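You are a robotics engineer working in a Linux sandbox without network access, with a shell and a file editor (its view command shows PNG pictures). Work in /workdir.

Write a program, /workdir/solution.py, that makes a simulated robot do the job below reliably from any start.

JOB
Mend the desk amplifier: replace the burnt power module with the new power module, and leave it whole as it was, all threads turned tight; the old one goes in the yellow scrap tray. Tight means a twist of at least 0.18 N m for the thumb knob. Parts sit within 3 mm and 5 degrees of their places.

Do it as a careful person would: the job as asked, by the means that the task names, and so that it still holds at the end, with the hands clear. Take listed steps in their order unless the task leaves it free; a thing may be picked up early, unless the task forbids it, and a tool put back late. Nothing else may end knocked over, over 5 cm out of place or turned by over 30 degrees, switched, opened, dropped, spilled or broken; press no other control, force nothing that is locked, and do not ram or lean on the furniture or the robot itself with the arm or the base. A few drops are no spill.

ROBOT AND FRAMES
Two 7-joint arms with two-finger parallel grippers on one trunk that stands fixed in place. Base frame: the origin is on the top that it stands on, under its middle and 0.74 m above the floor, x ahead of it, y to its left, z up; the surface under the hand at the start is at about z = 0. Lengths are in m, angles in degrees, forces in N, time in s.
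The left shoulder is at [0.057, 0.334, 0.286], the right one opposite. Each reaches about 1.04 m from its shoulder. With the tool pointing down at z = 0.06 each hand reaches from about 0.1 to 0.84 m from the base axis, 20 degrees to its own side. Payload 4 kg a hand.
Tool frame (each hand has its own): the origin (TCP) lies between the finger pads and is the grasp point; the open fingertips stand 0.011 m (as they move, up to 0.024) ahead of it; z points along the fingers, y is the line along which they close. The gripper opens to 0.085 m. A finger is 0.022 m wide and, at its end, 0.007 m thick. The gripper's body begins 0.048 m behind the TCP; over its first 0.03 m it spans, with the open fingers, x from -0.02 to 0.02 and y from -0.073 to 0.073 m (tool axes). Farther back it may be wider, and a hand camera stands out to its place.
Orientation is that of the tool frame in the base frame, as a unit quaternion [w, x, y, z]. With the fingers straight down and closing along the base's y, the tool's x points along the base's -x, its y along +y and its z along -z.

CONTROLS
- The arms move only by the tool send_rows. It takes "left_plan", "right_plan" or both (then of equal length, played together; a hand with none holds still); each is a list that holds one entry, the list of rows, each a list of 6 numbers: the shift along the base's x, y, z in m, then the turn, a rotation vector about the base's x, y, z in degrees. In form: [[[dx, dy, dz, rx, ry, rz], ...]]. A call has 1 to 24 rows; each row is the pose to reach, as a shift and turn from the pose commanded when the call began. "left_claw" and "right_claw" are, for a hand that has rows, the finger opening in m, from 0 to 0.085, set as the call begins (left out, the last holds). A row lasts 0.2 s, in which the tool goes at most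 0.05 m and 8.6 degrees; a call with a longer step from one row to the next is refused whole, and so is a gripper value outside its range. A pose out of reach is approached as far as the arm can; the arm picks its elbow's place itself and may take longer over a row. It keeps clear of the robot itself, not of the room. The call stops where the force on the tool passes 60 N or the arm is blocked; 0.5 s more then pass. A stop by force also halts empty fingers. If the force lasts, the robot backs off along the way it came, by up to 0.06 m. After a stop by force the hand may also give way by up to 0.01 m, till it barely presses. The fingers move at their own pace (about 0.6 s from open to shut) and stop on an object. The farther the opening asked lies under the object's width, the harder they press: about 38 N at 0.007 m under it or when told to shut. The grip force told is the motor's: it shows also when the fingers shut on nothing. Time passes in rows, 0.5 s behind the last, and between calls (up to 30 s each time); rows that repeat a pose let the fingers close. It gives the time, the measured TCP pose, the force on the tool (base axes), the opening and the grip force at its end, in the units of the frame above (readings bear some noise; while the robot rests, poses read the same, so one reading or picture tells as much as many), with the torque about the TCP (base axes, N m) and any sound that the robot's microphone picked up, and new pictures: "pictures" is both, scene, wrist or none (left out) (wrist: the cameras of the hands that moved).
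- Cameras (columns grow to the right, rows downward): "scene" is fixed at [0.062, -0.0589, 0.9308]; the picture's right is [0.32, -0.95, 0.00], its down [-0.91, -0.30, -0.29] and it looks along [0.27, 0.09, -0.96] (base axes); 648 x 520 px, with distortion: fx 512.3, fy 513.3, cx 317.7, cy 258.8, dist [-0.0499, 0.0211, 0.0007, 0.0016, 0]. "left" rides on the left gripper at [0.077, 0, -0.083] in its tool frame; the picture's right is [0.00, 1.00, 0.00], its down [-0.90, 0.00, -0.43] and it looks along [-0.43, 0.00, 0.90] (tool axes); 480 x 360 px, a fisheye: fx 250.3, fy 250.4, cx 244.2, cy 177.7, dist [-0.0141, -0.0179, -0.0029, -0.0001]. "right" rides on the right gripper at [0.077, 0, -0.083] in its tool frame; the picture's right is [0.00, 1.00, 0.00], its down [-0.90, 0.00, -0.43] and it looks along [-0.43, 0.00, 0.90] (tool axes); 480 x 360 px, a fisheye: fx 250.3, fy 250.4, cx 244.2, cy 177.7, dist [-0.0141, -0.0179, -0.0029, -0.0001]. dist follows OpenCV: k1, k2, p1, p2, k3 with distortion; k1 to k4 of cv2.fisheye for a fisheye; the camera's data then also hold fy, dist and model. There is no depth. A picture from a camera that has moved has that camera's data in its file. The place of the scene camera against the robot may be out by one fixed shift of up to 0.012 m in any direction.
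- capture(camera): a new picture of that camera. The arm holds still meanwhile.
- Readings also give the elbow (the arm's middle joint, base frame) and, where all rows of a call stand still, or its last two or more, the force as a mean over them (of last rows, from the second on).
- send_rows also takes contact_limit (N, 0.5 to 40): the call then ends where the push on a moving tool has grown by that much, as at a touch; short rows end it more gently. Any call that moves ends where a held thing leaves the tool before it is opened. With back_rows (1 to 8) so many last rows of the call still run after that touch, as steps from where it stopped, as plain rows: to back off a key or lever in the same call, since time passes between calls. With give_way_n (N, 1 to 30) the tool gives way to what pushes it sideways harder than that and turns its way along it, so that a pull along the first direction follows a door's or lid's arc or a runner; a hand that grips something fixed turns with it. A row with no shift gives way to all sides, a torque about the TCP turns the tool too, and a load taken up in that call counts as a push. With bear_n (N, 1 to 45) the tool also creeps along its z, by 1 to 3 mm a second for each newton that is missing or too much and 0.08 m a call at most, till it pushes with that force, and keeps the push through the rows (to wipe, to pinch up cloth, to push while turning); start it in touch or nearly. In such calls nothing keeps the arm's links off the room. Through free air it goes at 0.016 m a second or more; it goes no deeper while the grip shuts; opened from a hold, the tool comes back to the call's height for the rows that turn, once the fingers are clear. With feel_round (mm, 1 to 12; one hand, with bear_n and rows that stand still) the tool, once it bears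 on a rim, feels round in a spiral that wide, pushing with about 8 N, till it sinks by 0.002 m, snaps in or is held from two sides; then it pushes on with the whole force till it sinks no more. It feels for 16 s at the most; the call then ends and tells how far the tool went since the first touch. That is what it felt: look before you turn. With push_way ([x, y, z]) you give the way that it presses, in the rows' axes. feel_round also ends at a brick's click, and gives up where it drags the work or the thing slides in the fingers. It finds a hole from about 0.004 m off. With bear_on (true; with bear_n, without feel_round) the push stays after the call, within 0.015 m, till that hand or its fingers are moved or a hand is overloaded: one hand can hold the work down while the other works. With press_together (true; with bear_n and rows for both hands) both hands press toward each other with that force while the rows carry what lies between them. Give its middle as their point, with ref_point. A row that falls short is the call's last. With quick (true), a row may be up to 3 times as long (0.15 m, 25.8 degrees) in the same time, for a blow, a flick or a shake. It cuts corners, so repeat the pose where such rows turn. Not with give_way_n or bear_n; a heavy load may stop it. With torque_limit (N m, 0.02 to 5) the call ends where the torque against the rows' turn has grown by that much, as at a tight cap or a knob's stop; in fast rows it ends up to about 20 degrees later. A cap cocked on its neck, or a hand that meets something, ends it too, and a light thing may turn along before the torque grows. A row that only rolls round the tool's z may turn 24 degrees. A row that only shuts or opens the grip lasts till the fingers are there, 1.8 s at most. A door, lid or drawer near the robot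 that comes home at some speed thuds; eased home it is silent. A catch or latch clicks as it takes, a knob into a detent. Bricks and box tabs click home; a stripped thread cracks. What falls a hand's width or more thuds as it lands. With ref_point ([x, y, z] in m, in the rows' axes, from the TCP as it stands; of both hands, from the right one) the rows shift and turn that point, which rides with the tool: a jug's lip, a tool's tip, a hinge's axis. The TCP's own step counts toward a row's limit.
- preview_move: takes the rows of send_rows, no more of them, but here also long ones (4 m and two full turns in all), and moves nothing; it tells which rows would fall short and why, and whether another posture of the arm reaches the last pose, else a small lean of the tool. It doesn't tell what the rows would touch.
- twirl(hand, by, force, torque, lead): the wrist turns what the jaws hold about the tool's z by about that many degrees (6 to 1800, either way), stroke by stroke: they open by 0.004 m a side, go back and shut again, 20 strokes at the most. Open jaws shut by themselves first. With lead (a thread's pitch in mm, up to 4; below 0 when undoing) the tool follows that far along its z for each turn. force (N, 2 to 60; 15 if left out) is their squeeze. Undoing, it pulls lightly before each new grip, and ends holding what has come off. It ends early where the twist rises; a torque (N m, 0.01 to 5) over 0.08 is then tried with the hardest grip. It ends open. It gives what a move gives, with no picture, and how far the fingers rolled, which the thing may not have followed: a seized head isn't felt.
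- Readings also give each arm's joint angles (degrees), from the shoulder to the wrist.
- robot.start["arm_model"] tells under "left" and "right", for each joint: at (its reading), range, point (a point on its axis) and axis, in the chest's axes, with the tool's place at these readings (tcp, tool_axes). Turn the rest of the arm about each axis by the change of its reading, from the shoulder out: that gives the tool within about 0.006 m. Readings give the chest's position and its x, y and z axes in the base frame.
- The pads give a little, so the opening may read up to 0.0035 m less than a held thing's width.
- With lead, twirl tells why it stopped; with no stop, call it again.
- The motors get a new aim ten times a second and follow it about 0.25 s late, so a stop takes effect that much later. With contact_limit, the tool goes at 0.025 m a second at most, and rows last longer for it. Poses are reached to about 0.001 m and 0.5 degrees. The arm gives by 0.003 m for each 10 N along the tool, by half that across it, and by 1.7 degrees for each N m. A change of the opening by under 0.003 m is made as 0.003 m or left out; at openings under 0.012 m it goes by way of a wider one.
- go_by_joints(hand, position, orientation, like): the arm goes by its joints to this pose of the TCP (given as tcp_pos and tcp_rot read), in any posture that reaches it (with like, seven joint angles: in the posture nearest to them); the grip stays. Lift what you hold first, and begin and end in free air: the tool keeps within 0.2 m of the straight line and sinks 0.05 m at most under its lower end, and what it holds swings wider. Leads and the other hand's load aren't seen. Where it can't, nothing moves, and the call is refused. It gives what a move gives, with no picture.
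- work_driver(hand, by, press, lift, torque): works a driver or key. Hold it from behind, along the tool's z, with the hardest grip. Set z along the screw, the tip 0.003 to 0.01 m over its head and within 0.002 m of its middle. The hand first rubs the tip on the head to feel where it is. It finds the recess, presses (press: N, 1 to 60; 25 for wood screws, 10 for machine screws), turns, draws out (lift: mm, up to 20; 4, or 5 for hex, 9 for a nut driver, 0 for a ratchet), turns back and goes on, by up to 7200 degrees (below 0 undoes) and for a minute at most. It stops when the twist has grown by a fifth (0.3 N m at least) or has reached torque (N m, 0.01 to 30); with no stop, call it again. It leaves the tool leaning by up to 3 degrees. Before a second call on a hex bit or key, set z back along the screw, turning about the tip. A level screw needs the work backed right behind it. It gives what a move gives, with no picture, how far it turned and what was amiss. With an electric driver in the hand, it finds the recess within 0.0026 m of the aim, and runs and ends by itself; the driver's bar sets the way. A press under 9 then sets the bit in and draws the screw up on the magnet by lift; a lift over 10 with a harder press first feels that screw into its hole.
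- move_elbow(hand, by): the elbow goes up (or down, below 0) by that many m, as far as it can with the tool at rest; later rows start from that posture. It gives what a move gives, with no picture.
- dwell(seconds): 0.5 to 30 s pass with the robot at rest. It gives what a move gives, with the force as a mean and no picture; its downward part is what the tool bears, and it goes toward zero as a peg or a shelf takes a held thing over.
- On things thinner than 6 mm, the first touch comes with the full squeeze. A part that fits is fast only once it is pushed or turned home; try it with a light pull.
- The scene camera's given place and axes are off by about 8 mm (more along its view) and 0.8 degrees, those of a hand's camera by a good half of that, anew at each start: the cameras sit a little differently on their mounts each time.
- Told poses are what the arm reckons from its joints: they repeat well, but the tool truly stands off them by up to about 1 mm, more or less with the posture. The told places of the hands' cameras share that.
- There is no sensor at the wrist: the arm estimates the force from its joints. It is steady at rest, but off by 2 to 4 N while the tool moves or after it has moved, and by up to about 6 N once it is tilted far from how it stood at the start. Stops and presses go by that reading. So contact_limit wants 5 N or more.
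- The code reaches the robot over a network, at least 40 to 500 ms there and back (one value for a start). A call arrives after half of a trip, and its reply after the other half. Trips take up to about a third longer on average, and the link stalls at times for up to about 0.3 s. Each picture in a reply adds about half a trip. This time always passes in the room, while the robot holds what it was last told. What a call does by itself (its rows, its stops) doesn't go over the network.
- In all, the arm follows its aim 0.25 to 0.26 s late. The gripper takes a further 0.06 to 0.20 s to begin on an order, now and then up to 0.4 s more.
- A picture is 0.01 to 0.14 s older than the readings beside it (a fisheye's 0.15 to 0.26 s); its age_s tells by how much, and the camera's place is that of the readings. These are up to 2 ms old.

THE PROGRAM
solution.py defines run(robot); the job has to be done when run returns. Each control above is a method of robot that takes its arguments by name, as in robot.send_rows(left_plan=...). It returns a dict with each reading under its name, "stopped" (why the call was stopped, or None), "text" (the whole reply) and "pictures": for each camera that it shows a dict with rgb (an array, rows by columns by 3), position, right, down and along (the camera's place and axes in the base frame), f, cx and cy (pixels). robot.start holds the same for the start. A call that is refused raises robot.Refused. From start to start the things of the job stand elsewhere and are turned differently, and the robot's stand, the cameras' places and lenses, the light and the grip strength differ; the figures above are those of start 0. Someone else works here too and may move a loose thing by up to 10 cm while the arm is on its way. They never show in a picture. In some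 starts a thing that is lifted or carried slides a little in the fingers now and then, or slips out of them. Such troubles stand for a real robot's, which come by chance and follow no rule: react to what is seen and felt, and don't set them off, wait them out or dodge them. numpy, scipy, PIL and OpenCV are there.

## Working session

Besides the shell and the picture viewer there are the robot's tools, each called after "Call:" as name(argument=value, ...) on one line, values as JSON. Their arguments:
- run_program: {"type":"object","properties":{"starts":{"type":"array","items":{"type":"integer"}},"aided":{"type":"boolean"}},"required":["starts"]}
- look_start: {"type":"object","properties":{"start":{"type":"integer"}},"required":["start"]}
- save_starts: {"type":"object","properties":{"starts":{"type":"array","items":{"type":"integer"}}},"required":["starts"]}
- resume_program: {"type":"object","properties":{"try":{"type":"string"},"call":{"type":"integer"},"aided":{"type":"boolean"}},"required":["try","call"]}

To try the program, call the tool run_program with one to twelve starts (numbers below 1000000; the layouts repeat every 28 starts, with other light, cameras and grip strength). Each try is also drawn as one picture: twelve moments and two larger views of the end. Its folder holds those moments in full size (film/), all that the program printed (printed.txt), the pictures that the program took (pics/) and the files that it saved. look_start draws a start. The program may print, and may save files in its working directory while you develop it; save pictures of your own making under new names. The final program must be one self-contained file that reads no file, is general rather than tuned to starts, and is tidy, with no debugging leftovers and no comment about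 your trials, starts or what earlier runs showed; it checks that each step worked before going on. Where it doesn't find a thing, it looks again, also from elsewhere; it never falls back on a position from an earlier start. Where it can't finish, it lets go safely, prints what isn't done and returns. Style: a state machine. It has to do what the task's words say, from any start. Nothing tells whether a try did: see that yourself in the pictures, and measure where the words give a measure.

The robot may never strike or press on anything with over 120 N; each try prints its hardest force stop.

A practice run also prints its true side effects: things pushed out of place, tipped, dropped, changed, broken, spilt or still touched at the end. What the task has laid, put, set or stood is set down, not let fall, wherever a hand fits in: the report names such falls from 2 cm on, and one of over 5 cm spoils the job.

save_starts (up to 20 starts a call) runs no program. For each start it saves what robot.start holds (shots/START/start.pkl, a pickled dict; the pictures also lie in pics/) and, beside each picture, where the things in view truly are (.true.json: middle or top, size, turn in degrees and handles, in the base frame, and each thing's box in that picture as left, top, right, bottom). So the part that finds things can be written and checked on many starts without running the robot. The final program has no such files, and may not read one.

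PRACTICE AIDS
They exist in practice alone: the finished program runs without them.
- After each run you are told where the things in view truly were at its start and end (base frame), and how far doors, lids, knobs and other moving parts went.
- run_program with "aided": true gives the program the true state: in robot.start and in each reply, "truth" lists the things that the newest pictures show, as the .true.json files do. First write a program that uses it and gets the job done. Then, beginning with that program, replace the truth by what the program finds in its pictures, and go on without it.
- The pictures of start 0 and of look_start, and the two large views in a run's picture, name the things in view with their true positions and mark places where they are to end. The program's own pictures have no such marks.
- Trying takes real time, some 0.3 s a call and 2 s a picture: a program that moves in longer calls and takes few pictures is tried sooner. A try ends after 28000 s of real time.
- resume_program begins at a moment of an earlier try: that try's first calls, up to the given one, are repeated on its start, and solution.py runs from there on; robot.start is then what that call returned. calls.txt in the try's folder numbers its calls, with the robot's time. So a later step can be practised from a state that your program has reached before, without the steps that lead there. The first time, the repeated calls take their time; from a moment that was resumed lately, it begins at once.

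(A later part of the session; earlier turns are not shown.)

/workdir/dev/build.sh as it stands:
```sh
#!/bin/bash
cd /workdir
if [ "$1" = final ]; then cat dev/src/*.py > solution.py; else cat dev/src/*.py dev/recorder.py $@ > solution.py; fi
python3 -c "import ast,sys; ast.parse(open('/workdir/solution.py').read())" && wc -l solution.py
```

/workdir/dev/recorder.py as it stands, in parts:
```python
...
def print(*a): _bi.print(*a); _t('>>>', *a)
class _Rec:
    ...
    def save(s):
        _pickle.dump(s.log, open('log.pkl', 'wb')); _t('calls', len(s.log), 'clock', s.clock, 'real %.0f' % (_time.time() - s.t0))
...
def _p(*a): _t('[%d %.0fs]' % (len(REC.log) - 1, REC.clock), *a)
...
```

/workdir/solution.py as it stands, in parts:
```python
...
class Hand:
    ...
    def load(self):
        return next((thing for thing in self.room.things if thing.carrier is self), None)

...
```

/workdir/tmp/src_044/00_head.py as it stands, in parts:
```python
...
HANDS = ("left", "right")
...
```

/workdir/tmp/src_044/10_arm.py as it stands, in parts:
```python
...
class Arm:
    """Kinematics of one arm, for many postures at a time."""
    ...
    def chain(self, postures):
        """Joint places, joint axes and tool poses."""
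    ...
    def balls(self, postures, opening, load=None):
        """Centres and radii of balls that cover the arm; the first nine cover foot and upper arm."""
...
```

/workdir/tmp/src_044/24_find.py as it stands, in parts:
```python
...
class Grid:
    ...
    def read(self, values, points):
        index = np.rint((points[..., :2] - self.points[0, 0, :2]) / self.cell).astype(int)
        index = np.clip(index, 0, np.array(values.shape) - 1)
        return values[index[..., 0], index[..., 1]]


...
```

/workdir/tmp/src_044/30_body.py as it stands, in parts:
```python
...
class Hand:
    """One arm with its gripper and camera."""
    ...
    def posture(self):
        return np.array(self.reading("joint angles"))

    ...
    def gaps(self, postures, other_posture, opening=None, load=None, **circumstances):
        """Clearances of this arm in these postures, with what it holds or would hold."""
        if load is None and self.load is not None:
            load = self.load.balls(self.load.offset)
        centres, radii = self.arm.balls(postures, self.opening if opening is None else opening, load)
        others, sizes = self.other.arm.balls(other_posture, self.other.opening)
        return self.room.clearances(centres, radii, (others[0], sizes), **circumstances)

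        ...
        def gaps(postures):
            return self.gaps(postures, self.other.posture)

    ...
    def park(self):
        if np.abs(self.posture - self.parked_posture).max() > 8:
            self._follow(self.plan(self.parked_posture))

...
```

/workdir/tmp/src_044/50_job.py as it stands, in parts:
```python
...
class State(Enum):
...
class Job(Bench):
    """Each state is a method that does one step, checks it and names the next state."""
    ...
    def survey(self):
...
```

```bash
cd /workdir; cat > tmp/only_survey.py <<'EOF'

def _run(robot):
    job = Job(robot); REC.job = job
    _pl = Hand.plan
    def plan(hand, goal):
        r = _pl(hand, goal); _p('  plan', hand.name, hand.posture.round(0), [p.round(0).tolist() for p in r]); return r
    Hand.plan = plan
    for hand in job.hands: hand.park()
    try:
        job.tries[State.SURVEY] = 1; job.survey()
    except Trouble as e:
        print('trouble', e)
        robot.capture(camera='scene'); robot.capture(camera='right')
EOF
dev/build.sh tmp/only_survey.py; cat dev/contacts.sh; sed -n 1,60p dev/mock.py | cut -c1-200
```

```text
2137 solution.py
for r in runs/$1_*; do echo ${r#runs/} 'knob' $(awk '/===== KNOB_ON/{f=1} /===== TIGHTEN/{f=0} f&&/contact 8/{printf "%s ",$9}' $r/trace.txt) '| lid' $(awk '/===== LID_ON/{f=1} /===== KNOB_ON/{f=0} f&&/contact 8/{printf "%s ",$9}' $r/trace.txt | cut -c1-60) '| mod'  $(awk '/===== NEW_IN/{f=1} /===== LID_ON/{f=0} f&&/contact 8/{printf "%s ",$9}' $r/trace.txt| cut -c1-60) '| tw' $(grep " twirl [lr]" $r/trace.txt | sed 's/.*twirl \(.\)[a-z]* (\([0-9]*\)\.0, \(.\).* z \([0-9.]*\) .*/\1\2\3@\4/'); done
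import pickle,time,sys,glob,json
exec(''.join(open(f).read() for f in sorted(glob.glob('/workdir/dev/src/*.py'))))
np.set_printoptions(precision=3,suppress=True,linewidth=200)
def truth(k):
    T={}
    for f in glob.glob(f'/workdir/shots/{k}/pics/*.true.json'):
        for t in json.load(open(f))['things']: T[t['name']]=t
    return T
class Fake:
    class Refused(Exception): pass
    def __init__(s,k):
        s.start=pickle.load(open(f'/workdir/shots/{k}/start.pkl','rb')); s.start['stopped']=None; s.st=dict(s.start); s.t=0; s.n=0
        s.arms={h:Arm(s.start,h) for h in HANDS}; s.mingap=np.ones(5)
    def setq(s,h,q):
        p=s.arms[h].chain(q)[2][0]; x,y,z,w=Rotation.from_matrix(p[:3,:3]).as_quat()
        s.st=dict(s.st); s.st.update({h+'_joint angles':list(q),h+'_tcp_pos':list(p[:3,3]),h+'_tcp_rot':[w,x,y,z],'stopped':None,'heard':None}); s.n+=1
        hand=[x for x in s.job.hands if x.name==h][0]
        if s.job.overviews: s.mingap=np.minimum(s.mingap,hand.gaps(np.array([q]),hand.other.posture,touching=s.job.room.things)[0])
    def go_by_joints(s,hand,position,orientation,like):
        s.t+=0.9+np.abs(np.array(like)-s.st[hand+'_joint angles']).max()/20; s.setq(hand,np.array(like)); return s.st
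    def send_rows(s,**kw):
        h='left' if 'left_plan' in kw else 'right'; rows=np.array(kw[h+'_plan'][0]); s.t+=0.7+0.2*len(rows)
        assert np.linalg.norm(np.diff(rows[:,:3],axis=0,prepend=0),axis=1).max()<0.05
        hand=[x for x in s.job.hands if x.name==h][0]
        q=np.array([s.st[h+'_joint angles']]); p0=s.arms[h].chain(q)[2][0]; stop=None
        if 'contact_limit' in kw and hand.load is not None:
            z=hand.load.pose[2,3]; floors=[f for f in s.floors(hand.load) if z+rows[-1,2]<f]
            if floors: rows=rows*max(0,(z-floors[0]))/-rows[-1,2]; stop='touch'
        for r in rows:
            g=frame(p0[:3,3]+r[:3],Rotation.from_rotvec(r[3:],degrees=True).as_matrix()@p0[:3,:3])
            for _ in range(2): q=s.arms[h].nearer(q,g[None])[0]
        assert s.arms[h].slack(q)[0]>0,('limit',q)
        s.setq(h,q[0]); s.st['stopped']=stop
        if kw.get('contact_limit',0)>15: s.st['heard']='snap'
        if h+'_claw' in kw: s.st[h+'_gripper_width']=kw[h+'_claw']+(0.012 if any(f.name=='take' for f in __import__('traceback').extract_stack()) else 0)
        return s.st
    def floors(s,t):
        j=s.job
        if apart(t.pose,j.case.pose)<0.06: return [{'lid':0.042,'thumb knob':0.0735}.get(t.name,0.007)]
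        return [0.004 if apart(t.pose,j.tray.pose)<0.04 else 0.0]
    def twirl(s,hand,by,**kw):
        s.st=dict(s.st); s.t+=200 if abs(by)>400 else 30
        s.st.update({'fingers rolled':2200*np.sign(by) if abs(by)>400 else by,'stopped':('come off' if by<0 else 'torque asked') if abs(by)>400 else None}); return s.st
def play(k,verbose=False,shift=None):
    T=truth(k); r=Fake(k); turned='leaflet' not in T
    P=lambda n: upright(*T[n]['centre'][:2],0,T[n]['yaw'])
    log=[]
    class J(Job):
        def notice(s,thing,views,near=False):
            if thing is s.case: s.case.put(P('amplifier lid'))
            if thing is s.new and s.new.lost and not any('*' in l for l in log): s.new.put(P('new power module') if shift is None else shift)
            if thing is s.tray: s.tray.put(upright(0.05,-0.195,0,90) if turned else P('yellow scrap tray'))
            return True
        def calibrate(s,hand,views): s.look_round(hand,(*s.case.pose[:2,3],0.14),count=3); hand.calibrated=True
        def map_ground(s):
            x,y=GROUND.points[...,0],GROUND.points[...,1]
            bare=((x<0.35)&(y>-0.38)&(y<0.42)&((x>-0.05)|(abs(y)>0.25))) if turned else ((x>-0.05)&(y>-0.42)&(y<0.38)&~GROUND.covered_by(P('leaflet'),(0.42,0.193)))
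            bare&=(np.hypot(x-0.02,y)>0.06)
            i,o=(cv2.distanceTransform(np.uint8(m),cv2.DIST_L2,5) for m in (bare,~bare)); s.room.open_ground=(i-o)*GROUND.cell
        def track(s,hand,thing): pass
```

Call:
run_program(starts=[114], aided=true)

```text
start 114: the program ran to its end; ended at 104 s after 35 calls; force stops 0; side effects: none; picture: runs/048_start114/film.png
truly, at the start (base frame, m): amplifier case middle [0.207, -0.037, 0.04], turned -9.0 degrees; amplifier lid middle [0.207, -0.036, 0.055], turned -9.0 degrees; new power module middle [0.066, -0.22, 0.018], turned 94.0 degrees; thumb knob middle [0.207, -0.036, 0.075], turned -9.0 degrees; scrap tray top [0.25, 0.195, 0.004], turned -90.0 degrees; leaflet middle [0.463, -0.02, 0.133], turned -98.0 degrees; yellow scrap tray middle [0.25, 0.195, 0.012], turned -90.0 degrees; lid middle [0.42, 0.47, 0.23], turned -70.0 degrees; water bottle middle [0.42, 0.47, 0.127], turned -70.0 degrees
truly, at the end (base frame, m): amplifier case middle [0.207, -0.037, 0.04], turned -9.0 degrees; amplifier lid middle [0.207, -0.036, 0.055], turned -9.0 degrees; new power module middle [0.066, -0.22, 0.018], turned 94.0 degrees; thumb knob middle [0.207, -0.036, 0.075], turned -9.0 degrees; scrap tray top [0.25, 0.195, 0.004], turned -90.0 degrees; leaflet middle [0.463, -0.02, 0.133], turned -98.0 degrees; yellow scrap tray middle [0.25, 0.195, 0.012], turned -90.0 degrees
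```

```bash
cd /workdir; cp tmp/final_044.py solution.py; cat runs/048_start114/trace.txt | cut -c1-260; cat runs/048_start114/calls.txt | head -36; python3 - <<'EOF'
import pickle
L=pickle.load(open('/workdir/runs/048_start114/log.pkl','rb'))
for i,e in enumerate(L):
    if e['call'] in('go_by_joints','start'):
        r=e['rep']; h=e['kw'].get('hand','right')
        print(i,h,r.get('clock'),[round(x,3) for x in r[h+'_tcp_pos']],r[h+'_joint angles'],r[h+'_elbow'],r[h+'_force'],r.get('stopped'))
EOF
```

```text
[0 0s]   plan left [ 10.  23. -27.  89.  11.  71. 141.] [[2.0, -25.0, 0.0, 70.0, 0.0, 70.0, 141.0]]
[1 3s]   plan right [  28.   31.   56.   83.  -26.   79. -152.] [[2.0, -25.0, -0.0, 70.0, -0.0, 70.0, -152.0]]
[2 6s] ===== SURVEY
[2 6s]   plan left [  5. -25.   0.  70.   3.  70. 139.] [[31.0, 4.0, -14.0, 66.0, 4.0, 65.0, 123.0], [68.0, 6.0, 0.0, 94.0, -0.0, 80.0, 112.0]]
[5 13s]   plan left [ 66.   6.  -3.  94.   0.  80. 111.] [[68.0, 6.0, 0.0, 94.0, -0.0, 80.0, 22.0]]
[7 19s]   plan left [69.  6.  1. 94.  0. 80. 22.] [[68.0, 6.0, 0.0, 94.0, -0.0, 80.0, -68.0]]
[9 25s]   plan left [ 67.   6.  -1.  94.   0.  80. -68.] [[68.0, 6.0, 0.0, 94.0, -0.0, 80.0, -158.0]]
[11 31s]   plan left [  71.    6.    3.   94.   -0.   80. -158.] [[68.0, 24.0, 0.0, 111.0, -0.0, 45.0, -68.0]]
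[13 40s]   plan left [ 67.  24.  -2. 111.   1.  45. -69.] [[68.0, 24.0, 0.0, 111.0, -0.0, 45.0, 22.0]]
[15 45s]   plan left [ 66.  24.  -3. 111.   2.  45.  20.] [[68.0, 24.0, 0.0, 111.0, -0.0, 45.0, 112.0]]
[17 51s]   lens left s0.99 [ 74.3  -1.6 -76.3] err(-0.4 0.0 0.0) -0 tilt 0
[17 51s]   plan left [ 67.  24.  -2. 111.   1.  45. 111.] [[46.0, 23.0, -15.0, 96.0, 7.0, 62.0, 111.0], [2.0, -25.0, 0.0, 70.0, 0.0, 70.0, 111.0]]
[20 60s]   plan right [  -0.  -25.   -0.   70.   -2.   70. -151.] [[14.0, 17.0, -71.0, 92.0, 16.0, 82.0, -131.0]]
[23 65s]   plan right [  16.   15.  -67.   93.   14.   81. -129.] [[14.0, 17.0, -71.0, 92.0, 16.0, 82.0, -41.0]]
[25 71s]   plan right [ 15.  16. -69.  92.  15.  82. -40.] [[14.0, 17.0, -71.0, 92.0, 16.0, 82.0, 49.0]]
[27 77s]   plan right [ 14.  17. -71.  92.  16.  82.  49.] [[14.0, 17.0, -71.0, 92.0, 16.0, 82.0, 139.0]]
[29 83s]   plan right [ 13.  17. -72.  92.  16.  82. 138.] [[64.0, 18.0, 0.0, 121.0, -0.0, 41.0, 117.0]]
[31 92s]   plan right [ 61.  18.  -4. 121.   2.  41. 115.] [[64.0, 18.0, 0.0, 121.0, -0.0, 41.0, 27.0]]
[33 98s]   plan right [ 63.  18.  -0. 121.   0.  41.  26.] [[64.0, 18.0, 0.0, 121.0, -0.0, 41.0, -63.0]]
[35 104s]   lens right s0.98 [ 69.3   0.4 -75.8] err(-0.6 -0.4 0.0) -0 tilt 0
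calls 36 clock 103.6 real 109
1 3.1 s go_by_joints
2 6.5 s go_by_joints
3 9.6 s go_by_joints
4 12.9 s go_by_joints
5 13.2 s capture
6 18.8 s go_by_joints
7 19.1 s capture
8 24.8 s go_by_joints
9 25.0 s capture
10 30.7 s go_by_joints
11 31.0 s capture
12 39.5 s go_by_joints
13 39.8 s capture
14 45.4 s go_by_joints
15 45.6 s capture
16 51.3 s go_by_joints
17 51.6 s capture
18 55.5 s go_by_joints
19 57.7 s go_by_joints
20 60.5 s go_by_joints
21 63.0 s go_by_joints
22 65.4 s go_by_joints
23 65.6 s capture
24 71.2 s go_by_joints
25 71.5 s capture
26 77.1 s go_by_joints
27 77.4 s capture
28 83.0 s go_by_joints
29 83.3 s capture
30 91.8 s go_by_joints
31 92.1 s capture
32 97.7 s go_by_joints
33 98.0 s capture
34 103.6 s go_by_joints
35 103.9 s capture
0 right 0.0 [0.534, -0.373, 0.27] [28.2, 31.2, 55.5, 83.3, -25.8, 78.9, -151.7] [0.2602, -0.2319, 0.6428] [0.0, 0.0, 0.0] None
1 left 3.1 [0.385, 0.317, 0.758] [5.2, -25.1, 0.5, 70.3, 2.7, 69.7, 138.8] [-0.1171, 0.3519, 0.6667] [1.1, 0.0, -0.2] None
2 right 6.5 [0.385, -0.318, 0.759] [-0.4, -25.0, -0.5, 70.1, -1.8, 69.9, -150.6] [-0.118, -0.3341, 0.6669] [1.6, -1.0, 0.7] None
3 left 9.6 [0.455, -0.039, 0.598] [28.4, 4.0, -17.1, 65.8, 3.7, 65.0, 123.3] [0.087, 0.3219, 0.7061] [-0.5, 0.8, 1.1] None
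4 left 12.9 [0.19, -0.0, 0.34] [65.9, 6.3, -2.7, 93.8, 0.3, 79.9, 111.3] [0.084, 0.2911, 0.7041] [-0.9, 1.8, 0.2] None
6 left 18.8 [0.19, -0.0, 0.34] [69.4, 6.2, 1.1, 93.8, 0.0, 80.1, 21.6] [0.081, 0.289, 0.704] [-1.5, 0.2, -0.9] None
8 left 24.8 [0.19, 0.0, 0.34] [67.2, 6.1, -1.0, 93.9, 0.0, 79.9, -68.0] [0.0819, 0.2909, 0.7042] [-1.6, 0.7, 1.4] None
10 left 30.7 [0.191, -0.0, 0.34] [71.3, 5.9, 3.3, 94.2, -0.3, 79.7, -158.0] [0.0788, 0.2899, 0.7041] [-0.6, 0.1, 0.2] None
12 left 39.5 [0.205, -0.035, 0.14] [66.9, 23.7, -1.7, 111.1, 1.0, 45.1, -69.3] [0.1311, 0.1759, 0.671] [-1.8, 0.8, 0.1] None
14 left 45.4 [0.205, -0.035, 0.14] [66.4, 23.8, -2.6, 111.0, 1.8, 45.2, 19.8] [0.133, 0.1769, 0.6709] [-0.7, 0.1, 0.9] None
16 left 51.3 [0.205, -0.035, 0.14] [67.0, 23.6, -1.7, 111.2, 1.0, 44.9, 110.6] [0.1308, 0.177, 0.671] [-0.2, -0.7, 0.1] None
18 left 55.5 [0.296, -0.034, 0.217] [44.9, 23.1, -16.8, 96.1, 7.3, 61.8, 110.1] [0.18, 0.2189, 0.6741] [-0.7, 0.5, 1.0] None
19 left 57.7 [0.465, 0.098, 0.488] [25.1, -0.9, -6.5, 82.9, 3.3, 66.1, 111.0] [0.0559, 0.338, 0.707] [-0.4, 1.1, -0.4] None
20 left 60.5 [0.386, 0.317, 0.758] [3.9, -24.8, 0.2, 69.7, 1.8, 70.3, 109.4] [-0.1162, 0.3469, 0.6682] [0.6, 1.2, -1.2] None
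21 right 63.0 [0.381, -0.071, 0.496] [9.6, -4.1, -33.1, 81.6, 7.3, 75.8, -141.0] [0.0281, -0.3421, 0.7051] [2.6, -1.4, 1.7] None
22 right 65.4 [0.19, -0.0, 0.34] [15.5, 15.1, -66.8, 92.6, 13.9, 81.4, -128.6] [0.1619, -0.311, 0.6941] [0.8, 0.1, -0.4] None
24 right 71.2 [0.19, 0.0, 0.34] [14.8, 16.2, -69.1, 92.4, 15.4, 82.0, -40.1] [0.1701, -0.3111, 0.692] [1.4, -1.2, 0.3] None
26 right 77.1 [0.19, 0.001, 0.341] [13.8, 16.9, -71.0, 92.3, 16.2, 82.2, 48.7] [0.175, -0.312, 0.6901] [1.3, -0.5, -0.3] None
28 right 83.0 [0.19, -0.0, 0.34] [13.1, 17.4, -72.1, 92.5, 16.5, 82.2, 138.1] [0.179, -0.312, 0.6889] [2.1, -0.9, -0.1] None
30 right 91.8 [0.209, -0.03, 0.141] [60.7, 17.8, -3.5, 121.1, 1.7, 41.0, 114.7] [0.127, -0.221, 0.6871] [1.5, 1.1, -0.1] None
32 right 97.7 [0.209, -0.029, 0.14] [63.2, 17.7, -0.4, 121.2, 0.2, 41.0, 26.1] [0.123, -0.218, 0.6867] [0.7, -0.5, -2.5] None
34 right 103.6 [0.208, -0.03, 0.14] [63.4, 17.7, 0.0, 121.3, -0.1, 40.8, -63.5] [0.1221, -0.2181, 0.6872] [0.3, 1.5, -0.7] None
```

```bash
cd /workdir; python3 - <<'EOF'
from PIL import Image
ims=[Image.open(f'runs/047_start114/film/{n}.png').convert('RGB') for n in ('00_0s','03_66s','04_88s')]
print([i.size for i in ims])
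w,h=ims[0].size
m=Image.new('RGB',(w*3,h))
for i,im in enumerate(ims): m.paste(im,(i*w,0))
m.save('tmp/m114.png')
EOF
cat runs/047_start114/pics/035_right.json
```

```text
[(640, 400), (640, 400), (640, 400)]
{"position": [0.1461, -0.2047, 0.3638], "right": [-0.7053, 0.7089, 0.002], "down": [0.6419, 0.6375, 0.4261], "along": [0.3008, 0.3018, -0.9047], "f": 250.3, "cx": 244.2, "cy": 177.7, "fy": 250.4, "dist": [-0.0141, -0.0179, -0.0029, -0.0001], "model": "fisheye", "age_s": 0.207}
```

```bash
cd /workdir; cat runs/047_start114/pics/000_right.json; echo; cat runs/048_start114/pics/000_right.json; echo; cat > tmp/p114.py <<'EOF'
import pickle,glob
exec(''.join(open(f).read() for f in sorted(glob.glob('/workdir/dev/src/*.py'))))
np.set_printoptions(precision=3,suppress=True,linewidth=200)
L=pickle.load(open('/workdir/runs/048_start114/log.pkl','rb'))
st=L[0]['rep']
print(L[2]['rep']['text'][:900]); print(L[2]['kw'])
class R: 
    start=st
    class Refused(Exception): pass
job=Job(R); h=job.hands[1]
qs=np.linspace(h.posture,h.parked_posture,21)
g=h.gaps(qs,job.hands[0].parked_posture)
c,r=h.arm.balls(qs,h.opening)
t=h.arm.chain(qs)[2]
for i in range(21):
    k=np.argmin(c[i,:,1]-r)
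    print(i,t[i,:3,3],g[i],'ball',k,c[i,k],r[k],'max x',(c[i,:,0]+r).max().round(3))
EOF
python3 tmp/p114.py
```

```text
{"position": [0.4574, -0.3732, 0.3538], "right": [-0.0015, 1.0, 0.0001], "down": [0.9027, 0.0013, 0.4303], "along": [0.4303, 0.0007, -0.9028], "f": 250.3, "cx": 244.2, "cy": 177.7, "fy": 250.4, "dist": [-0.0141, -0.0179, -0.0029, -0.0001], "model": "fisheye", "age_s": 0.211}
{"position": [0.4574, -0.3732, 0.3538], "right": [-0.0015, 1.0, 0.0001], "down": [0.9027, 0.0013, 0.4303], "along": [0.4303, 0.0007, -0.9028], "f": 250.3, "cx": 244.2, "cy": 177.7, "fy": 250.4, "dist": [-0.0141, -0.0179, -0.0029, -0.0001], "model": "fisheye", "age_s": 0.211}
clock: 6.5
left_tcp_pos: [0.3848, 0.3174, 0.7584]
left_tcp_rot: [0.504, -0.269, 0.799, -0.19]
left_force: [0.2, 0.5, -0.6]
left_ft_torque: [0.13, 0.08, -0.24]
left_gripper_width: 0.0853
left_gripper_force: 0.0
left_joint angles: [5.2, -25.1, 0.5, 70.2, 2.8, 69.8, 138.8]
left_elbow: [-0.117, 0.3511, 0.6671]
right_tcp_pos: [0.385, -0.3177, 0.7587]
right_tcp_rot: [0.524, -0.217, 0.815, -0.123]
right_force: [1.6, -1.0, 0.7]
right_ft_torque: [0.19, -0.16, 0.19]
right_gripper_width: 0.0853
right_gripper_force: 0.1
right_joint angles: [-0.4, -25.0, -0.5, 70.1, -1.8, 69.9, -150.6]
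right_elbow: [-0.118, -0.3341, 0.6669]
chest position: [0.0, -0.0001, 0.2857]
chest axes: [[1.0, 0.0, 0.0], [0.0, 1.0, 0.0], [0.0, 0.0, 1.0]]
head pan, tilt: [-20.0, 68.8]
{'hand': 'right', 'position': [0.38460408873751856, -0.31747634934281616, 0.7585770435215109], 'orientation': [np.float64(0.5232356941868089), np.float64(-0.2203416384508493), np.float64(0.8140867557390676), np.float64(-0.12221589431773258)], 'like': [2.0, -25.0, -0.0, 70.0, -0.0, 70.0, -151.7]}
0 [ 0.534 -0.373  0.27 ] [ 0.612  0.     0.063  0.269 -0.011] ball 26 [ 0.534 -0.435  0.315] 0.015 max x 0.601
1 [ 0.538 -0.371  0.288] [0.625 0.001 0.063 0.286 0.006] ball 26 [ 0.538 -0.434  0.332] 0.015 max x 0.601
2 [ 0.541 -0.369  0.306] [0.637 0.003 0.063 0.303 0.023] ball 26 [ 0.541 -0.432  0.349] 0.015 max x 0.599
3 [ 0.544 -0.368  0.325] [0.648 0.004 0.063 0.322 0.042] ball 26 [ 0.544 -0.431  0.368] 0.015 max x 0.597
4 [ 0.546 -0.367  0.346] [0.659 0.004 0.063 0.342 0.062] ball 26 [ 0.545 -0.431  0.388] 0.015 max x 0.593
5 [ 0.547 -0.365  0.368] [0.669 0.005 0.063 0.364 0.084] ball 26 [ 0.546 -0.43   0.409] 0.015 max x 0.589
6 [ 0.547 -0.364  0.391] [0.679 0.006 0.063 0.387 0.107] ball 26 [ 0.545 -0.429  0.432] 0.015 max x 0.583
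7 [ 0.546 -0.363  0.415] [0.688 0.005 0.063 0.411 0.131] ball 15 [ 0.449 -0.39   0.707] 0.055 max x 0.575
8 [ 0.543 -0.362  0.44 ] [0.696 0.005 0.063 0.436 0.156] ball 15 [ 0.43  -0.39   0.726] 0.055 max x 0.567
9 [ 0.54  -0.361  0.465] [0.703 0.005 0.063 0.462 0.182] ball 15 [ 0.411 -0.39   0.745] 0.055 max x 0.563
10 [ 0.534 -0.36   0.491] [0.709 0.006 0.063 0.487 0.207] ball 15 [ 0.39  -0.389  0.763] 0.055 max x 0.559
11 [ 0.528 -0.359  0.518] [0.715 0.008 0.063 0.512 0.232] ball 15 [ 0.367 -0.387  0.781] 0.055 max x 0.553
12 [ 0.519 -0.357  0.546] [0.719 0.01  0.063 0.538 0.258] ball 15 [ 0.343 -0.385  0.798] 0.055 max x 0.545
13 [ 0.509 -0.355  0.573] [0.723 0.013 0.063 0.564 0.284] ball 15 [ 0.317 -0.382  0.815] 0.055 max x 0.535
14 [ 0.497 -0.352  0.601] [0.726 0.018 0.063 0.574 0.294] ball 15 [ 0.29  -0.377  0.83 ] 0.055 max x 0.523
15 [ 0.483 -0.348  0.628] [0.727 0.022 0.063 0.571 0.291] ball 23 [ 0.341 -0.403  0.707] 0.025 max x 0.509
16 [ 0.467 -0.344  0.656] [0.726 0.026 0.063 0.568 0.288] ball 23 [ 0.321 -0.399  0.726] 0.025 max x 0.493
17 [ 0.449 -0.339  0.683] [0.721 0.031 0.063 0.564 0.284] ball 23 [ 0.299 -0.394  0.744] 0.025 max x 0.475
18 [ 0.429 -0.333  0.709] [0.715 0.033 0.063 0.558 0.278] ball 10 [-0.078 -0.347  0.683] 0.07 max x 0.455
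19 [ 0.408 -0.326  0.734] [0.708 0.035 0.063 0.552 0.272] ball 10 [-0.098 -0.345  0.675] 0.07 max x 0.432
20 [ 0.385 -0.317  0.759] [0.7   0.038 0.063 0.546 0.266] ball 10 [-0.118 -0.342  0.667] 0.07 max x 0.408
```

View /workdir/tmp/m114.png

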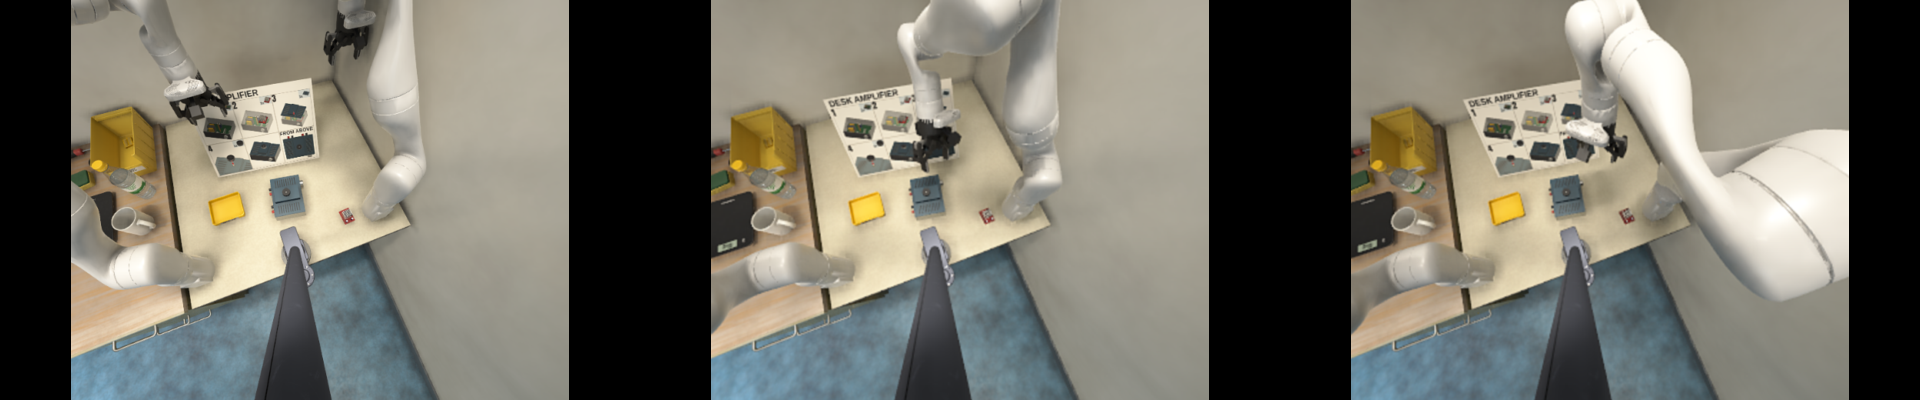

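```bash
cd /workdir; cat > tmp/wallgaps.py <<'EOF'
import pickle,glob,sys
exec(''.join(open(f).read() for f in sorted(glob.glob('/workdir/dev/src/*.py'))))
np.set_printoptions(precision=1,suppress=True,linewidth=200)
rows=[]; dev=[]
for f in sorted(glob.glob('/workdir/runs/0*_start*/log.pkl')):
    name=f.split('/')[3]
    if int(name[:3])<37 or name.startswith('043'): continue
    L=pickle.load(open(f,'rb')); st=L[0]['rep']
    if 'arm_model' not in st: continue
    arms={h:Arm(st,h) for h in HANDS}; last=st
    for i,e in enumerate(L):
        r=e['rep']
        if e['call']=='go_by_joints' and 'refused' not in r:
            h=e['kw']['hand']; a=np.array(last[h+'_joint angles']); b=np.array(r[h+'_joint angles']); like=np.array(e['kw']['like'])
            out=[]
            for end in (like,b):
                c,rad=arms[h].balls(np.linspace(a,end,21),r[h+'_gripper_width'])
                g=(0.45-np.abs(c[:,9:,1])-rad[9:]).min(axis=1); out.append(g)
            rows.append((out[1].min(),out[0].min(),out[1][0],out[1][-1],out[1].argmin(),name,i,h,e['tag'],r.get('stopped'),'leant' in r['text']))
            dev.append(np.abs(b-like))
        if 'left_joint angles' in r: last=r
rows.sort(key=lambda r:r[0])
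print(len(rows),'moves; deviation from like 50/90/99/max',np.percentile(dev,[50,90,99,100],axis=0))
for t in (0,0.003,0.006,0.01,0.015,0.02): print(t,sum(r[0]<t for r in rows))
for r in rows[:45]: print('%5.1f planned %5.1f ends %5.1f %5.1f at %2d'%(*[1e3*x for x in r[:4]],r[4]),*r[5:])
EOF
python3 tmp/wallgaps.py; ls shots | wc -l
```

```text
7153 moves; deviation from like 50/90/99/max [[  0.9   0.1   1.2   0.1   0.6   0.2   0.5]
 [  2.8   0.3   3.6   0.3   1.8   0.4   1.6]
 [  6.6   1.9   6.5   0.8   2.9   0.9   2.7]
 [ 57.6  37.7  67.7  50.   23.5  46.7 226.5]]
0 33
0.003 33
0.006 35
0.01 40
0.015 133
0.02 403
-175.0 planned -175.0 ends -175.0 -43.8 at  0 041_start21 2 right SURVEY None False
-174.8 planned -174.8 ends -174.8 -43.6 at  0 042_start21 2 right SURVEY None False
-162.4 planned -162.5 ends -161.9 -47.0 at  1 037_start49 2 right SURVEY None False
-136.8 planned -136.8 ends -136.8  37.3 at  0 046_start104 2 right SURVEY None False
-135.6 planned -135.6 ends -135.6 -35.0 at  0 037_start20 2 right SURVEY None False
-135.6 planned -135.6 ends -135.6 -34.4 at  0 039_start20 2 right SURVEY None False
-135.6 planned -135.6 ends -135.6 -36.1 at  0 042_start20 2 right SURVEY None False
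-125.9 planned -125.9 ends -125.9  34.2 at  0 037_start18 1 left SURVEY None False
-125.9 planned -125.9 ends -125.9  34.2 at  0 042_start18 1 left SURVEY None False
-124.7 planned -124.7 ends -124.7  35.5 at  0 046_start102 1 left SURVEY None False
-118.9 planned -118.9 ends -118.9  34.0 at  0 039_start6 1 left SURVEY None False
-94.0 planned -94.0 ends -94.0  34.4 at  0 039_start0 1 left SURVEY None False
-73.7 planned -73.7 ends -73.7  35.5 at  0 039_start5 1 left SURVEY None False
-73.7 planned -73.7 ends -73.7  36.1 at  0 042_start5 1 left SURVEY None False
-63.1 planned -63.1 ends -63.1  40.4 at  0 038_start51 1 left SURVEY None False
-59.6 planned -59.6 ends -59.6  35.7 at  0 041_start9 1 left SURVEY None False
-59.6 planned -59.6 ends -59.6  36.6 at  0 042_start9 1 left SURVEY None False
-57.8 planned -57.8 ends -57.8  34.4 at  0 039_start11 1 left SURVEY None False
-49.8 planned -49.8 ends -49.8  32.7 at  0 038_start48 2 right SURVEY None False
-49.8 planned -49.7 ends -47.0  35.3 at  3 037_start49 3 right SURVEY None False
-45.6 planned -45.4 ends -43.6  33.9 at  3 042_start21 3 right SURVEY None False
-45.6 planned -45.7 ends -43.8  34.6 at  3 041_start21 3 right SURVEY None False
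-42.3 planned -42.3 ends -42.3  34.9 at  0 038_start39 1 left SURVEY None False
-41.9 planned -41.9 ends -36.1  36.9 at  5 042_start20 3 right SURVEY None False
-40.6 planned -40.8 ends -35.0  38.7 at  4 037_start20 3 right SURVEY None False
-40.4 planned -40.5 ends -34.4  37.8 at  5 039_start20 3 right SURVEY None False
 -7.7 planned  -7.7 ends  -7.7  31.6 at  0 046_start101 1 left SURVEY None False
 -2.9 planned  -4.2 ends  -2.6  -2.8 at 13 041_start16 326 right LID_ON stopped (right hand): the arm was blocked; the commanded pose is now the measured one True
 -2.8 planned  -2.8 ends  -2.8  -2.5 at  0 041_start16 327 right LID_ON stopped (right hand): the arm was blocked; the commanded pose is now the measured one True
 -2.6 planned  26.1 ends  40.8  -2.6 at 20 041_start16 325 right LID_ON stopped (right hand): the arm was blocked; the commanded pose is now the measured one True
 -2.5 planned  -4.9 ends  -2.5  -1.7 at  0 041_start16 328 right LID_ON stopped (right hand): the arm was blocked; the commanded pose is now the measured one True
 -2.3 planned  -2.8 ends  -1.7  83.3 at  1 041_start16 329 right LID_ON None True
 -0.3 planned   0.4 ends   0.4  45.8 at  9 048_start114 2 right  None False
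  4.9 planned   6.5 ends 182.2   4.9 at 20 041_start25 287 right KNOB_ON None False
  5.5 planned   5.5 ends   5.5  21.8 at  0 041_start25 294 right KNOB_ON None False
  8.7 planned  10.0 ends  31.9  32.6 at 10 041_start13 37 right KNOB_OFF None False
  8.8 planned  10.0 ends  34.0  33.4 at 10 039_start0 96 left OLD_OUT None False
  9.6 planned   9.9 ends  34.3  37.9 at 10 046_start84 81 left OLD_OUT None False
  9.7 planned  11.1 ends  37.2  32.5 at 11 039_start0 19 left SURVEY None False
  9.9 planned  11.3 ends  30.3  32.0 at 10 042_start13 38 right KNOB_OFF None False
 10.1 planned  12.1 ends  35.4  30.9 at 11 038_start51 37 right KNOB_OFF None False
 10.3 planned  10.3 ends  10.3  31.2 at  0 037_start15 2 right SURVEY None False
 10.4 planned  10.4 ends  34.3  38.1 at 10 037_start27 37 right KNOB_OFF None False
 10.5 planned  10.3 ends  31.7  38.2 at  9 046_start101 20 left SURVEY None False
 10.5 planned  12.4 ends  39.5  32.2 at 11 041_start9 19 left SURVEY None False
28
```

```bash
cd /workdir; cat > tmp/devs.py <<'EOF'
import pickle,glob,sys,numpy as np
np.set_printoptions(precision=1,suppress=True,linewidth=200)
rows=[]
for f in sorted(glob.glob('/workdir/runs/0*_start*/log.pkl')):
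    name=f.split('/')[3]
    if int(name[:3])<37 or name.startswith('043'): continue
    L=pickle.load(open(f,'rb')); last=L[0]['rep']
    for i,e in enumerate(L):
        r=e['rep']
        if e['call']=='go_by_joints' and 'refused' not in r:
            h=e['kw']['hand']; a=np.array(last[h+'_joint angles']); b=np.array(r[h+'_joint angles']); like=np.array(e['kw']['like'])
            if 'left the tool' not in (r.get('stopped') or ''):
                rows.append((np.abs(b-like).max(),name,i,h,e['tag'],a,like,b,(r.get('stopped') or '')[:50], round(r['clock']-last['clock'],1), round(np.abs(like-a).max())))
        if 'left_joint angles' in r: last=r
rows.sort(key=lambda r:-r[0])
for r in rows[:22]: print('%.0f'%r[0],*r[1:])
print()
for r in rows:
    if r[1]=='041_start16' and 320<=r[2]<=330: print('%.0f'%r[0],*r[1:])
EOF
python3 tmp/devs.py; grep -n "" runs/041_start16/trace.txt | awk -F'[][ ]' '1' | grep -n -B8 -A10 "blocked" | cut -c1-200 | head -40
```

```text
68 041_start16 328 right LID_ON [ 11.   -7.4  21.5  83.2 -14.   72.  104.7] [ 68.6  29.8  89.8 119.5 -33.4  64.6 127. ] [ 11.   -4.9  22.1  86.  -15.3  71.3 106.3] stopped (right hand): the arm was blocked; the com 1.4 68
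42 041_start16 326 right LID_ON [  8.9 -12.5  18.5  79.4 -11.3  73.3 102.2] [ 51.1  22.2  63.  105.  -21.7  66.  110.5] [ 10.9  -9.6  20.8  81.9 -12.9  72.5 103.7] stopped (right hand): the arm was blocked; the com 1.4 44
40 041_start16 325 right LID_ON [  1.2 -25.1  -0.2  70.2  -0.5  69.7 123.3] [ 43.6  25.2  58.  105.9 -24.1  62.3 125.7] [  8.9 -12.5  18.5  79.4 -11.3  73.3 102.2] stopped (right hand): the arm was blocked; the com 2.3 58
32 041_start16 327 right LID_ON [ 10.9  -9.6  20.8  81.9 -12.9  72.5 103.7] [ 41.7  21.3  53.7 105.9 -19.3  62.5 112.3] [ 11.   -7.4  21.5  83.2 -14.   72.  104.7] stopped (right hand): the arm was blocked; the com 1.2 33
9 046_start84 80 left OLD_OUT [ 57.5  20.1  -3.2 112.2   1.6  47.8  16.5] [29.8 -2.4 -1.6 91.1  0.8 58.9 16.5] [39.2 -2.6  7.4 91.2  1.2 59.1 16.2]  3.1 28
9 042_start9 130 left OLD_OUT [  2.  -24.8  -0.1  69.7   0.1  70.3  59.3] [28.2  3.7 -0.  76.2  0.  67.7 92.5] [20.   3.9 -9.1 76.   1.1 67.8 91.5]  3.2 33
9 041_start26 240 left OLD_OUT [  3.  -24.9   0.4  69.9   0.4  70.1 103.7] [ 37.2   5.1  20.2  90.5  -6.1  95.  114.4] [ 29.6   5.1  11.4  90.2  -5.3  94.9 113. ]  2.4 34
9 042_start22 209 left NEW_IN [  15.3  -10.6    4.3   81.8    6.8   56.8 -157.9] [  47.7    2.7    2.2  100.6    3.4   50.7 -162.9] [  39.6    2.7   -6.5  100.7    4.4   50.5 -164.1]  2.3 32
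9 039_start0 95 left OLD_OUT [ 57.9  20.2  -2.7 112.1   1.2  47.8 107.4] [ 29.9  -2.4  -1.4  91.    0.6  58.9 107.4] [ 38.5  -2.6   7.   90.9   1.1  59.4 107.2]  2.0 28
8 038_start51 82 right OLD_OUT [  4.5 -24.9   0.7  69.8   1.6  70.2 118.3] [  9.6   3.2 -31.2  95.3  19.3  60.3 128.6] [ 17.3   2.5 -22.9  95.9  18.6  59.7 129.2]  2.5 32
8 039_start0 111 right OLD_OUT [ 54.2  20.8  -3.1 119.    1.4  40.4  42.6] [28.1 -2.1 -1.6 94.5  0.7 55.2 42.6] [36.4 -2.3  6.5 94.7  1.  55.2 42.6]  2.2 26
8 041_start13 36 right KNOB_OFF [ 57.   19.3  -3.4 118.9   1.7  41.7 118.6] [ 29.5  -2.8  -1.7  94.5   0.8  55.9 118.6] [ 37.8  -3.1   6.1  94.4   1.6  56.2 118. ]  2.3 28
8 037_start23 83 right OLD_OUT [  4.3 -24.9   0.4  69.9   1.9  70.2 117.2] [  9.5   3.2 -31.4  95.3  19.5  60.3 128.1] [ 17.4   2.9 -23.1  95.4  18.8  60.3 128.4]  2.2 32
8 041_start22 155 left OLD_OUT [  3.5 -24.9   0.2  69.8   1.3  70.2  94.1] [28.8  4.  19.1 91.3 -1.3 84.9 92.3] [21.4  3.9 10.9 91.4 -0.6 84.6 91.5]  2.2 29
8 041_start17 270 left TIGHTEN [ 61.8  22.8  -3.2 114.2   1.4  43.2 129.2] [ 31.9  -1.1  -1.6  92.1   0.7  56.6 129.2] [ 40.1  -1.3   6.3  92.1   1.2  56.9 128.9]  2.2 30
8 037_start27 18 left SURVEY [ 61.5  23.   -2.6 112.5   1.4  44.5 114.9] [ 31.8  -1.   -1.3  91.2   0.7  57.2 114.9] [ 39.9  -1.1   6.9  91.1   0.8  57.7 114.7]  3.0 30
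8 037_start27 36 right KNOB_OFF [ 58.3  20.2  -4.5 117.2   2.   42.4 116. ] [ 30.1  -2.4  -2.2  93.6   1.   56.2 116. ] [ 38.3  -2.6   5.4  93.6   1.7  56.5 115.4]  2.3 28
8 038_start45 36 right KNOB_OFF [ 59.3  20.4  -4.  117.1   2.1  42.4 115.4] [ 30.6  -2.3  -2.   93.5   1.1  56.2 115.4] [ 38.8  -2.5   6.   93.7   1.3  56.3 115.4]  2.3 29
8 042_start5 236 right KNOB_ON [  2.7 -25.    0.4  70.    0.2  70.1  17.9] [32.   1.1 -0.3 84.5  0.4 61.9 64.2] [24.1  1.3 -8.3 84.3  0.4 62.  64.1]  3.4 46
8 039_start0 18 left SURVEY [ 58.2  21.5  -2.8 115.1   1.5  43.5 117.9] [ 30.1  -1.8  -1.4  92.5   0.8  56.8 117.9] [ 38.1  -1.9   6.6  92.5   0.8  57.  117.9]  3.0 28
8 037_start27 332 right NEW_IN [64.7  6.3 -4.1 93.8  0.6 80.  21. ] [ 68.4   6.2   0.1  93.9  -0.   80.  111.7] [ 61.3   6.5  -7.9  93.6   0.9  80.1 110.7]  5.5 91
8 046_start101 19 left SURVEY [ 57.3  18.9  -6.1 114.1   2.8  47.  114.5] [ 29.6  -3.1  -3.   92.    1.4  58.5 114.5] [ 37.6  -3.2   4.5  92.2   2.   58.5 114.1]  2.0 28

68 041_start16 328 right LID_ON [ 11.   -7.4  21.5  83.2 -14.   72.  104.7] [ 68.6  29.8  89.8 119.5 -33.4  64.6 127. ] [ 11.   -4.9  22.1  86.  -15.3  71.3 106.3] stopped (right hand): the arm was blocked; the com 1.4 68
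42 041_start16 326 right LID_ON [  8.9 -12.5  18.5  79.4 -11.3  73.3 102.2] [ 51.1  22.2  63.  105.  -21.7  66.  110.5] [ 10.9  -9.6  20.8  81.9 -12.9  72.5 103.7] stopped (right hand): the arm was blocked; the com 1.4 44
40 041_start16 325 right LID_ON [  1.2 -25.1  -0.2  70.2  -0.5  69.7 123.3] [ 43.6  25.2  58.  105.9 -24.1  62.3 125.7] [  8.9 -12.5  18.5  79.4 -11.3  73.3 102.2] stopped (right hand): the arm was blocked; the com 2.3 58
32 041_start16 327 right LID_ON [ 10.9  -9.6  20.8  81.9 -12.9  72.5 103.7] [ 41.7  21.3  53.7 105.9 -19.3  62.5 112.3] [ 11.   -7.4  21.5  83.2 -14.   72.  104.7] stopped (right hand): the arm was blocked; the com 1.2 33
4 041_start16 329 right LID_ON [ 11.   -4.9  22.1  86.  -15.3  71.3 106.3] [ 68.6  29.8  89.8 119.5 -33.4  64.6 127. ] [ 68.1  26.5  86.  119.6 -30.2  61.9 122.8]  3.7 68
1 041_start16 324 left LID_ON [32.7 21.9  0.7 45.5 -0.5 80.3 57.4] [  2.  -25.    0.   70.    0.   70.   57.6] [  2.8 -25.1   0.1  70.2   0.8  69.8  57.1]  2.9 47
0 041_start16 323 left LID_ON [63.4 68.5  1.4 21.6 -1.2 90.  57.6] [32.7 21.8  0.7 45.8 -0.6 80.  57.6] [32.7 21.9  0.7 45.5 -0.5 80.3 57.4]  2.9 47
95-95:[310 1122s]   fallen lid 4 agree 0.73 [ 0.378 -0.301  0.013] tilt 0 bottom 0.0000 ('err', array([-0.8,  0. ,  0. ]), 'tilt', 0)
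96-96:[310 1122s] ===== LID_ON
97-97:[310 1122s]   pick lid left (0.3782 -0.3010 0.0000) y-29.9 t0.0 err(-0.7 -0.4 0.0) 0 tilt 0 grip (0.0000 0.0000 0.0325) y90.0 t0.0 lean 0 w52 gap 0.029
98-98:[314 1138s]   track l z0.152 lid s1.00 (0.3783 -0.3006 0.0000) y-30.3 t0.0 err(-0.8 0.0 0.0) -0 tilt 0
99-99:[316 1140s]   track l z0.063 lid s0.87 (0.3784 -0.3007 0.0000) y-30.3 t0.0 err(-0.7 -0.0 0.0) -0 tilt 0
100-100:   [321 1150s send_rows]  stopped in row 5 (left hand): the held thing left the tool; the commanded pose is now the measured one
101-101:>>> While trying to put the lid back on: the lid slipped out of the fingers.
102-102:[322 1151s]   search lid
103:103:   [325 1159s go_by_joints]  stopped (right hand): the arm was blocked; the commanded pose is now the measured one
104:104:>>> While trying to put the lid back on: the right arm stopped on its way: stopped (right hand): the arm was blocked; the commanded pose is now the measured one.
105-105:[325 1159s]   search lid
106:106:   [326 1160s go_by_joints]  stopped (right hand): the arm was blocked; the commanded pose is now the measured one
107:107:>>> While trying to put the lid back on: the right arm stopped on its way: stopped (right hand): the arm was blocked; the commanded pose is now the measured one.
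108-108:[326 1160s]   search lid
109:109:   [327 1162s go_by_joints]  stopped (right hand): the arm was blocked; the commanded pose is now the measured one
110:110:>>> While trying to put the lid back on: the right arm stopped on its way: stopped (right hand): the arm was blocked; the commanded pose is now the measured one.
111-111:[327 1162s]   search lid
112:112:   [328 1163s go_by_joints]  stopped (right hand): the arm was blocked; the commanded pose is now the measured one
113:113:>>> While trying to put the lid back on: the right arm stopped on its way: stopped (right hand): the arm was blocked; the commanded pose is now the measured one.
114-114:[328 1163s]   search lid
115-115:   [329 1167s go_by_joints]  
116-116:[336 1183s]   fallen lid 4 agree 0.75 [ 0.378 -0.3    0.013] tilt 0 bottom 0.0000 ('err', array([-0. , -0.7,  0. ]), 'tilt', 0)
117-117:[347 1234s]   fallen lid 4 agree 0.72 [ 0.377 -0.3    0.013] tilt 0 bottom 0.0000 ('err', array([-1. , -1.1,  0. ]), 'tilt', 0)
118-118:[347 1234s] ===== LID_ON
119-119:[347 1234s]   pick lid left (0.3770 -0.3001 0.0000) y-28.2 t0.0 err(-0.3 -1.4 0.0) 1 tilt 0 grip (0.0000 0.0000 0.0325) y-90.0 t0.0 lean 0 w52 gap 0.029
120-120:[351 1248s]   track l z0.152 lid s1.00 (0.3772 -0.2996 0.0000) y-28.5 t0.0 err(-0.5 -0.9 0.0) 0 tilt 0
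121-121:[353 1250s]   track l z0.062 lid s0.97 (0.3775 -0.3002 0.0000) y-28.6 t0.0 err(0.2 -1.2 0.0) 0 tilt 0
122-122:[359 1261s]   load lid s0.95 slid [ 0.1  0.1 -0.1] [-0.1  0.2 -0.3] err(0.1 -0.7 -0.3) 1 tilt 0
123-123:   [360 1264s go_by_joints]  stopped (left hand): the held thing left the tool; the commanded pose is now the measured one
```

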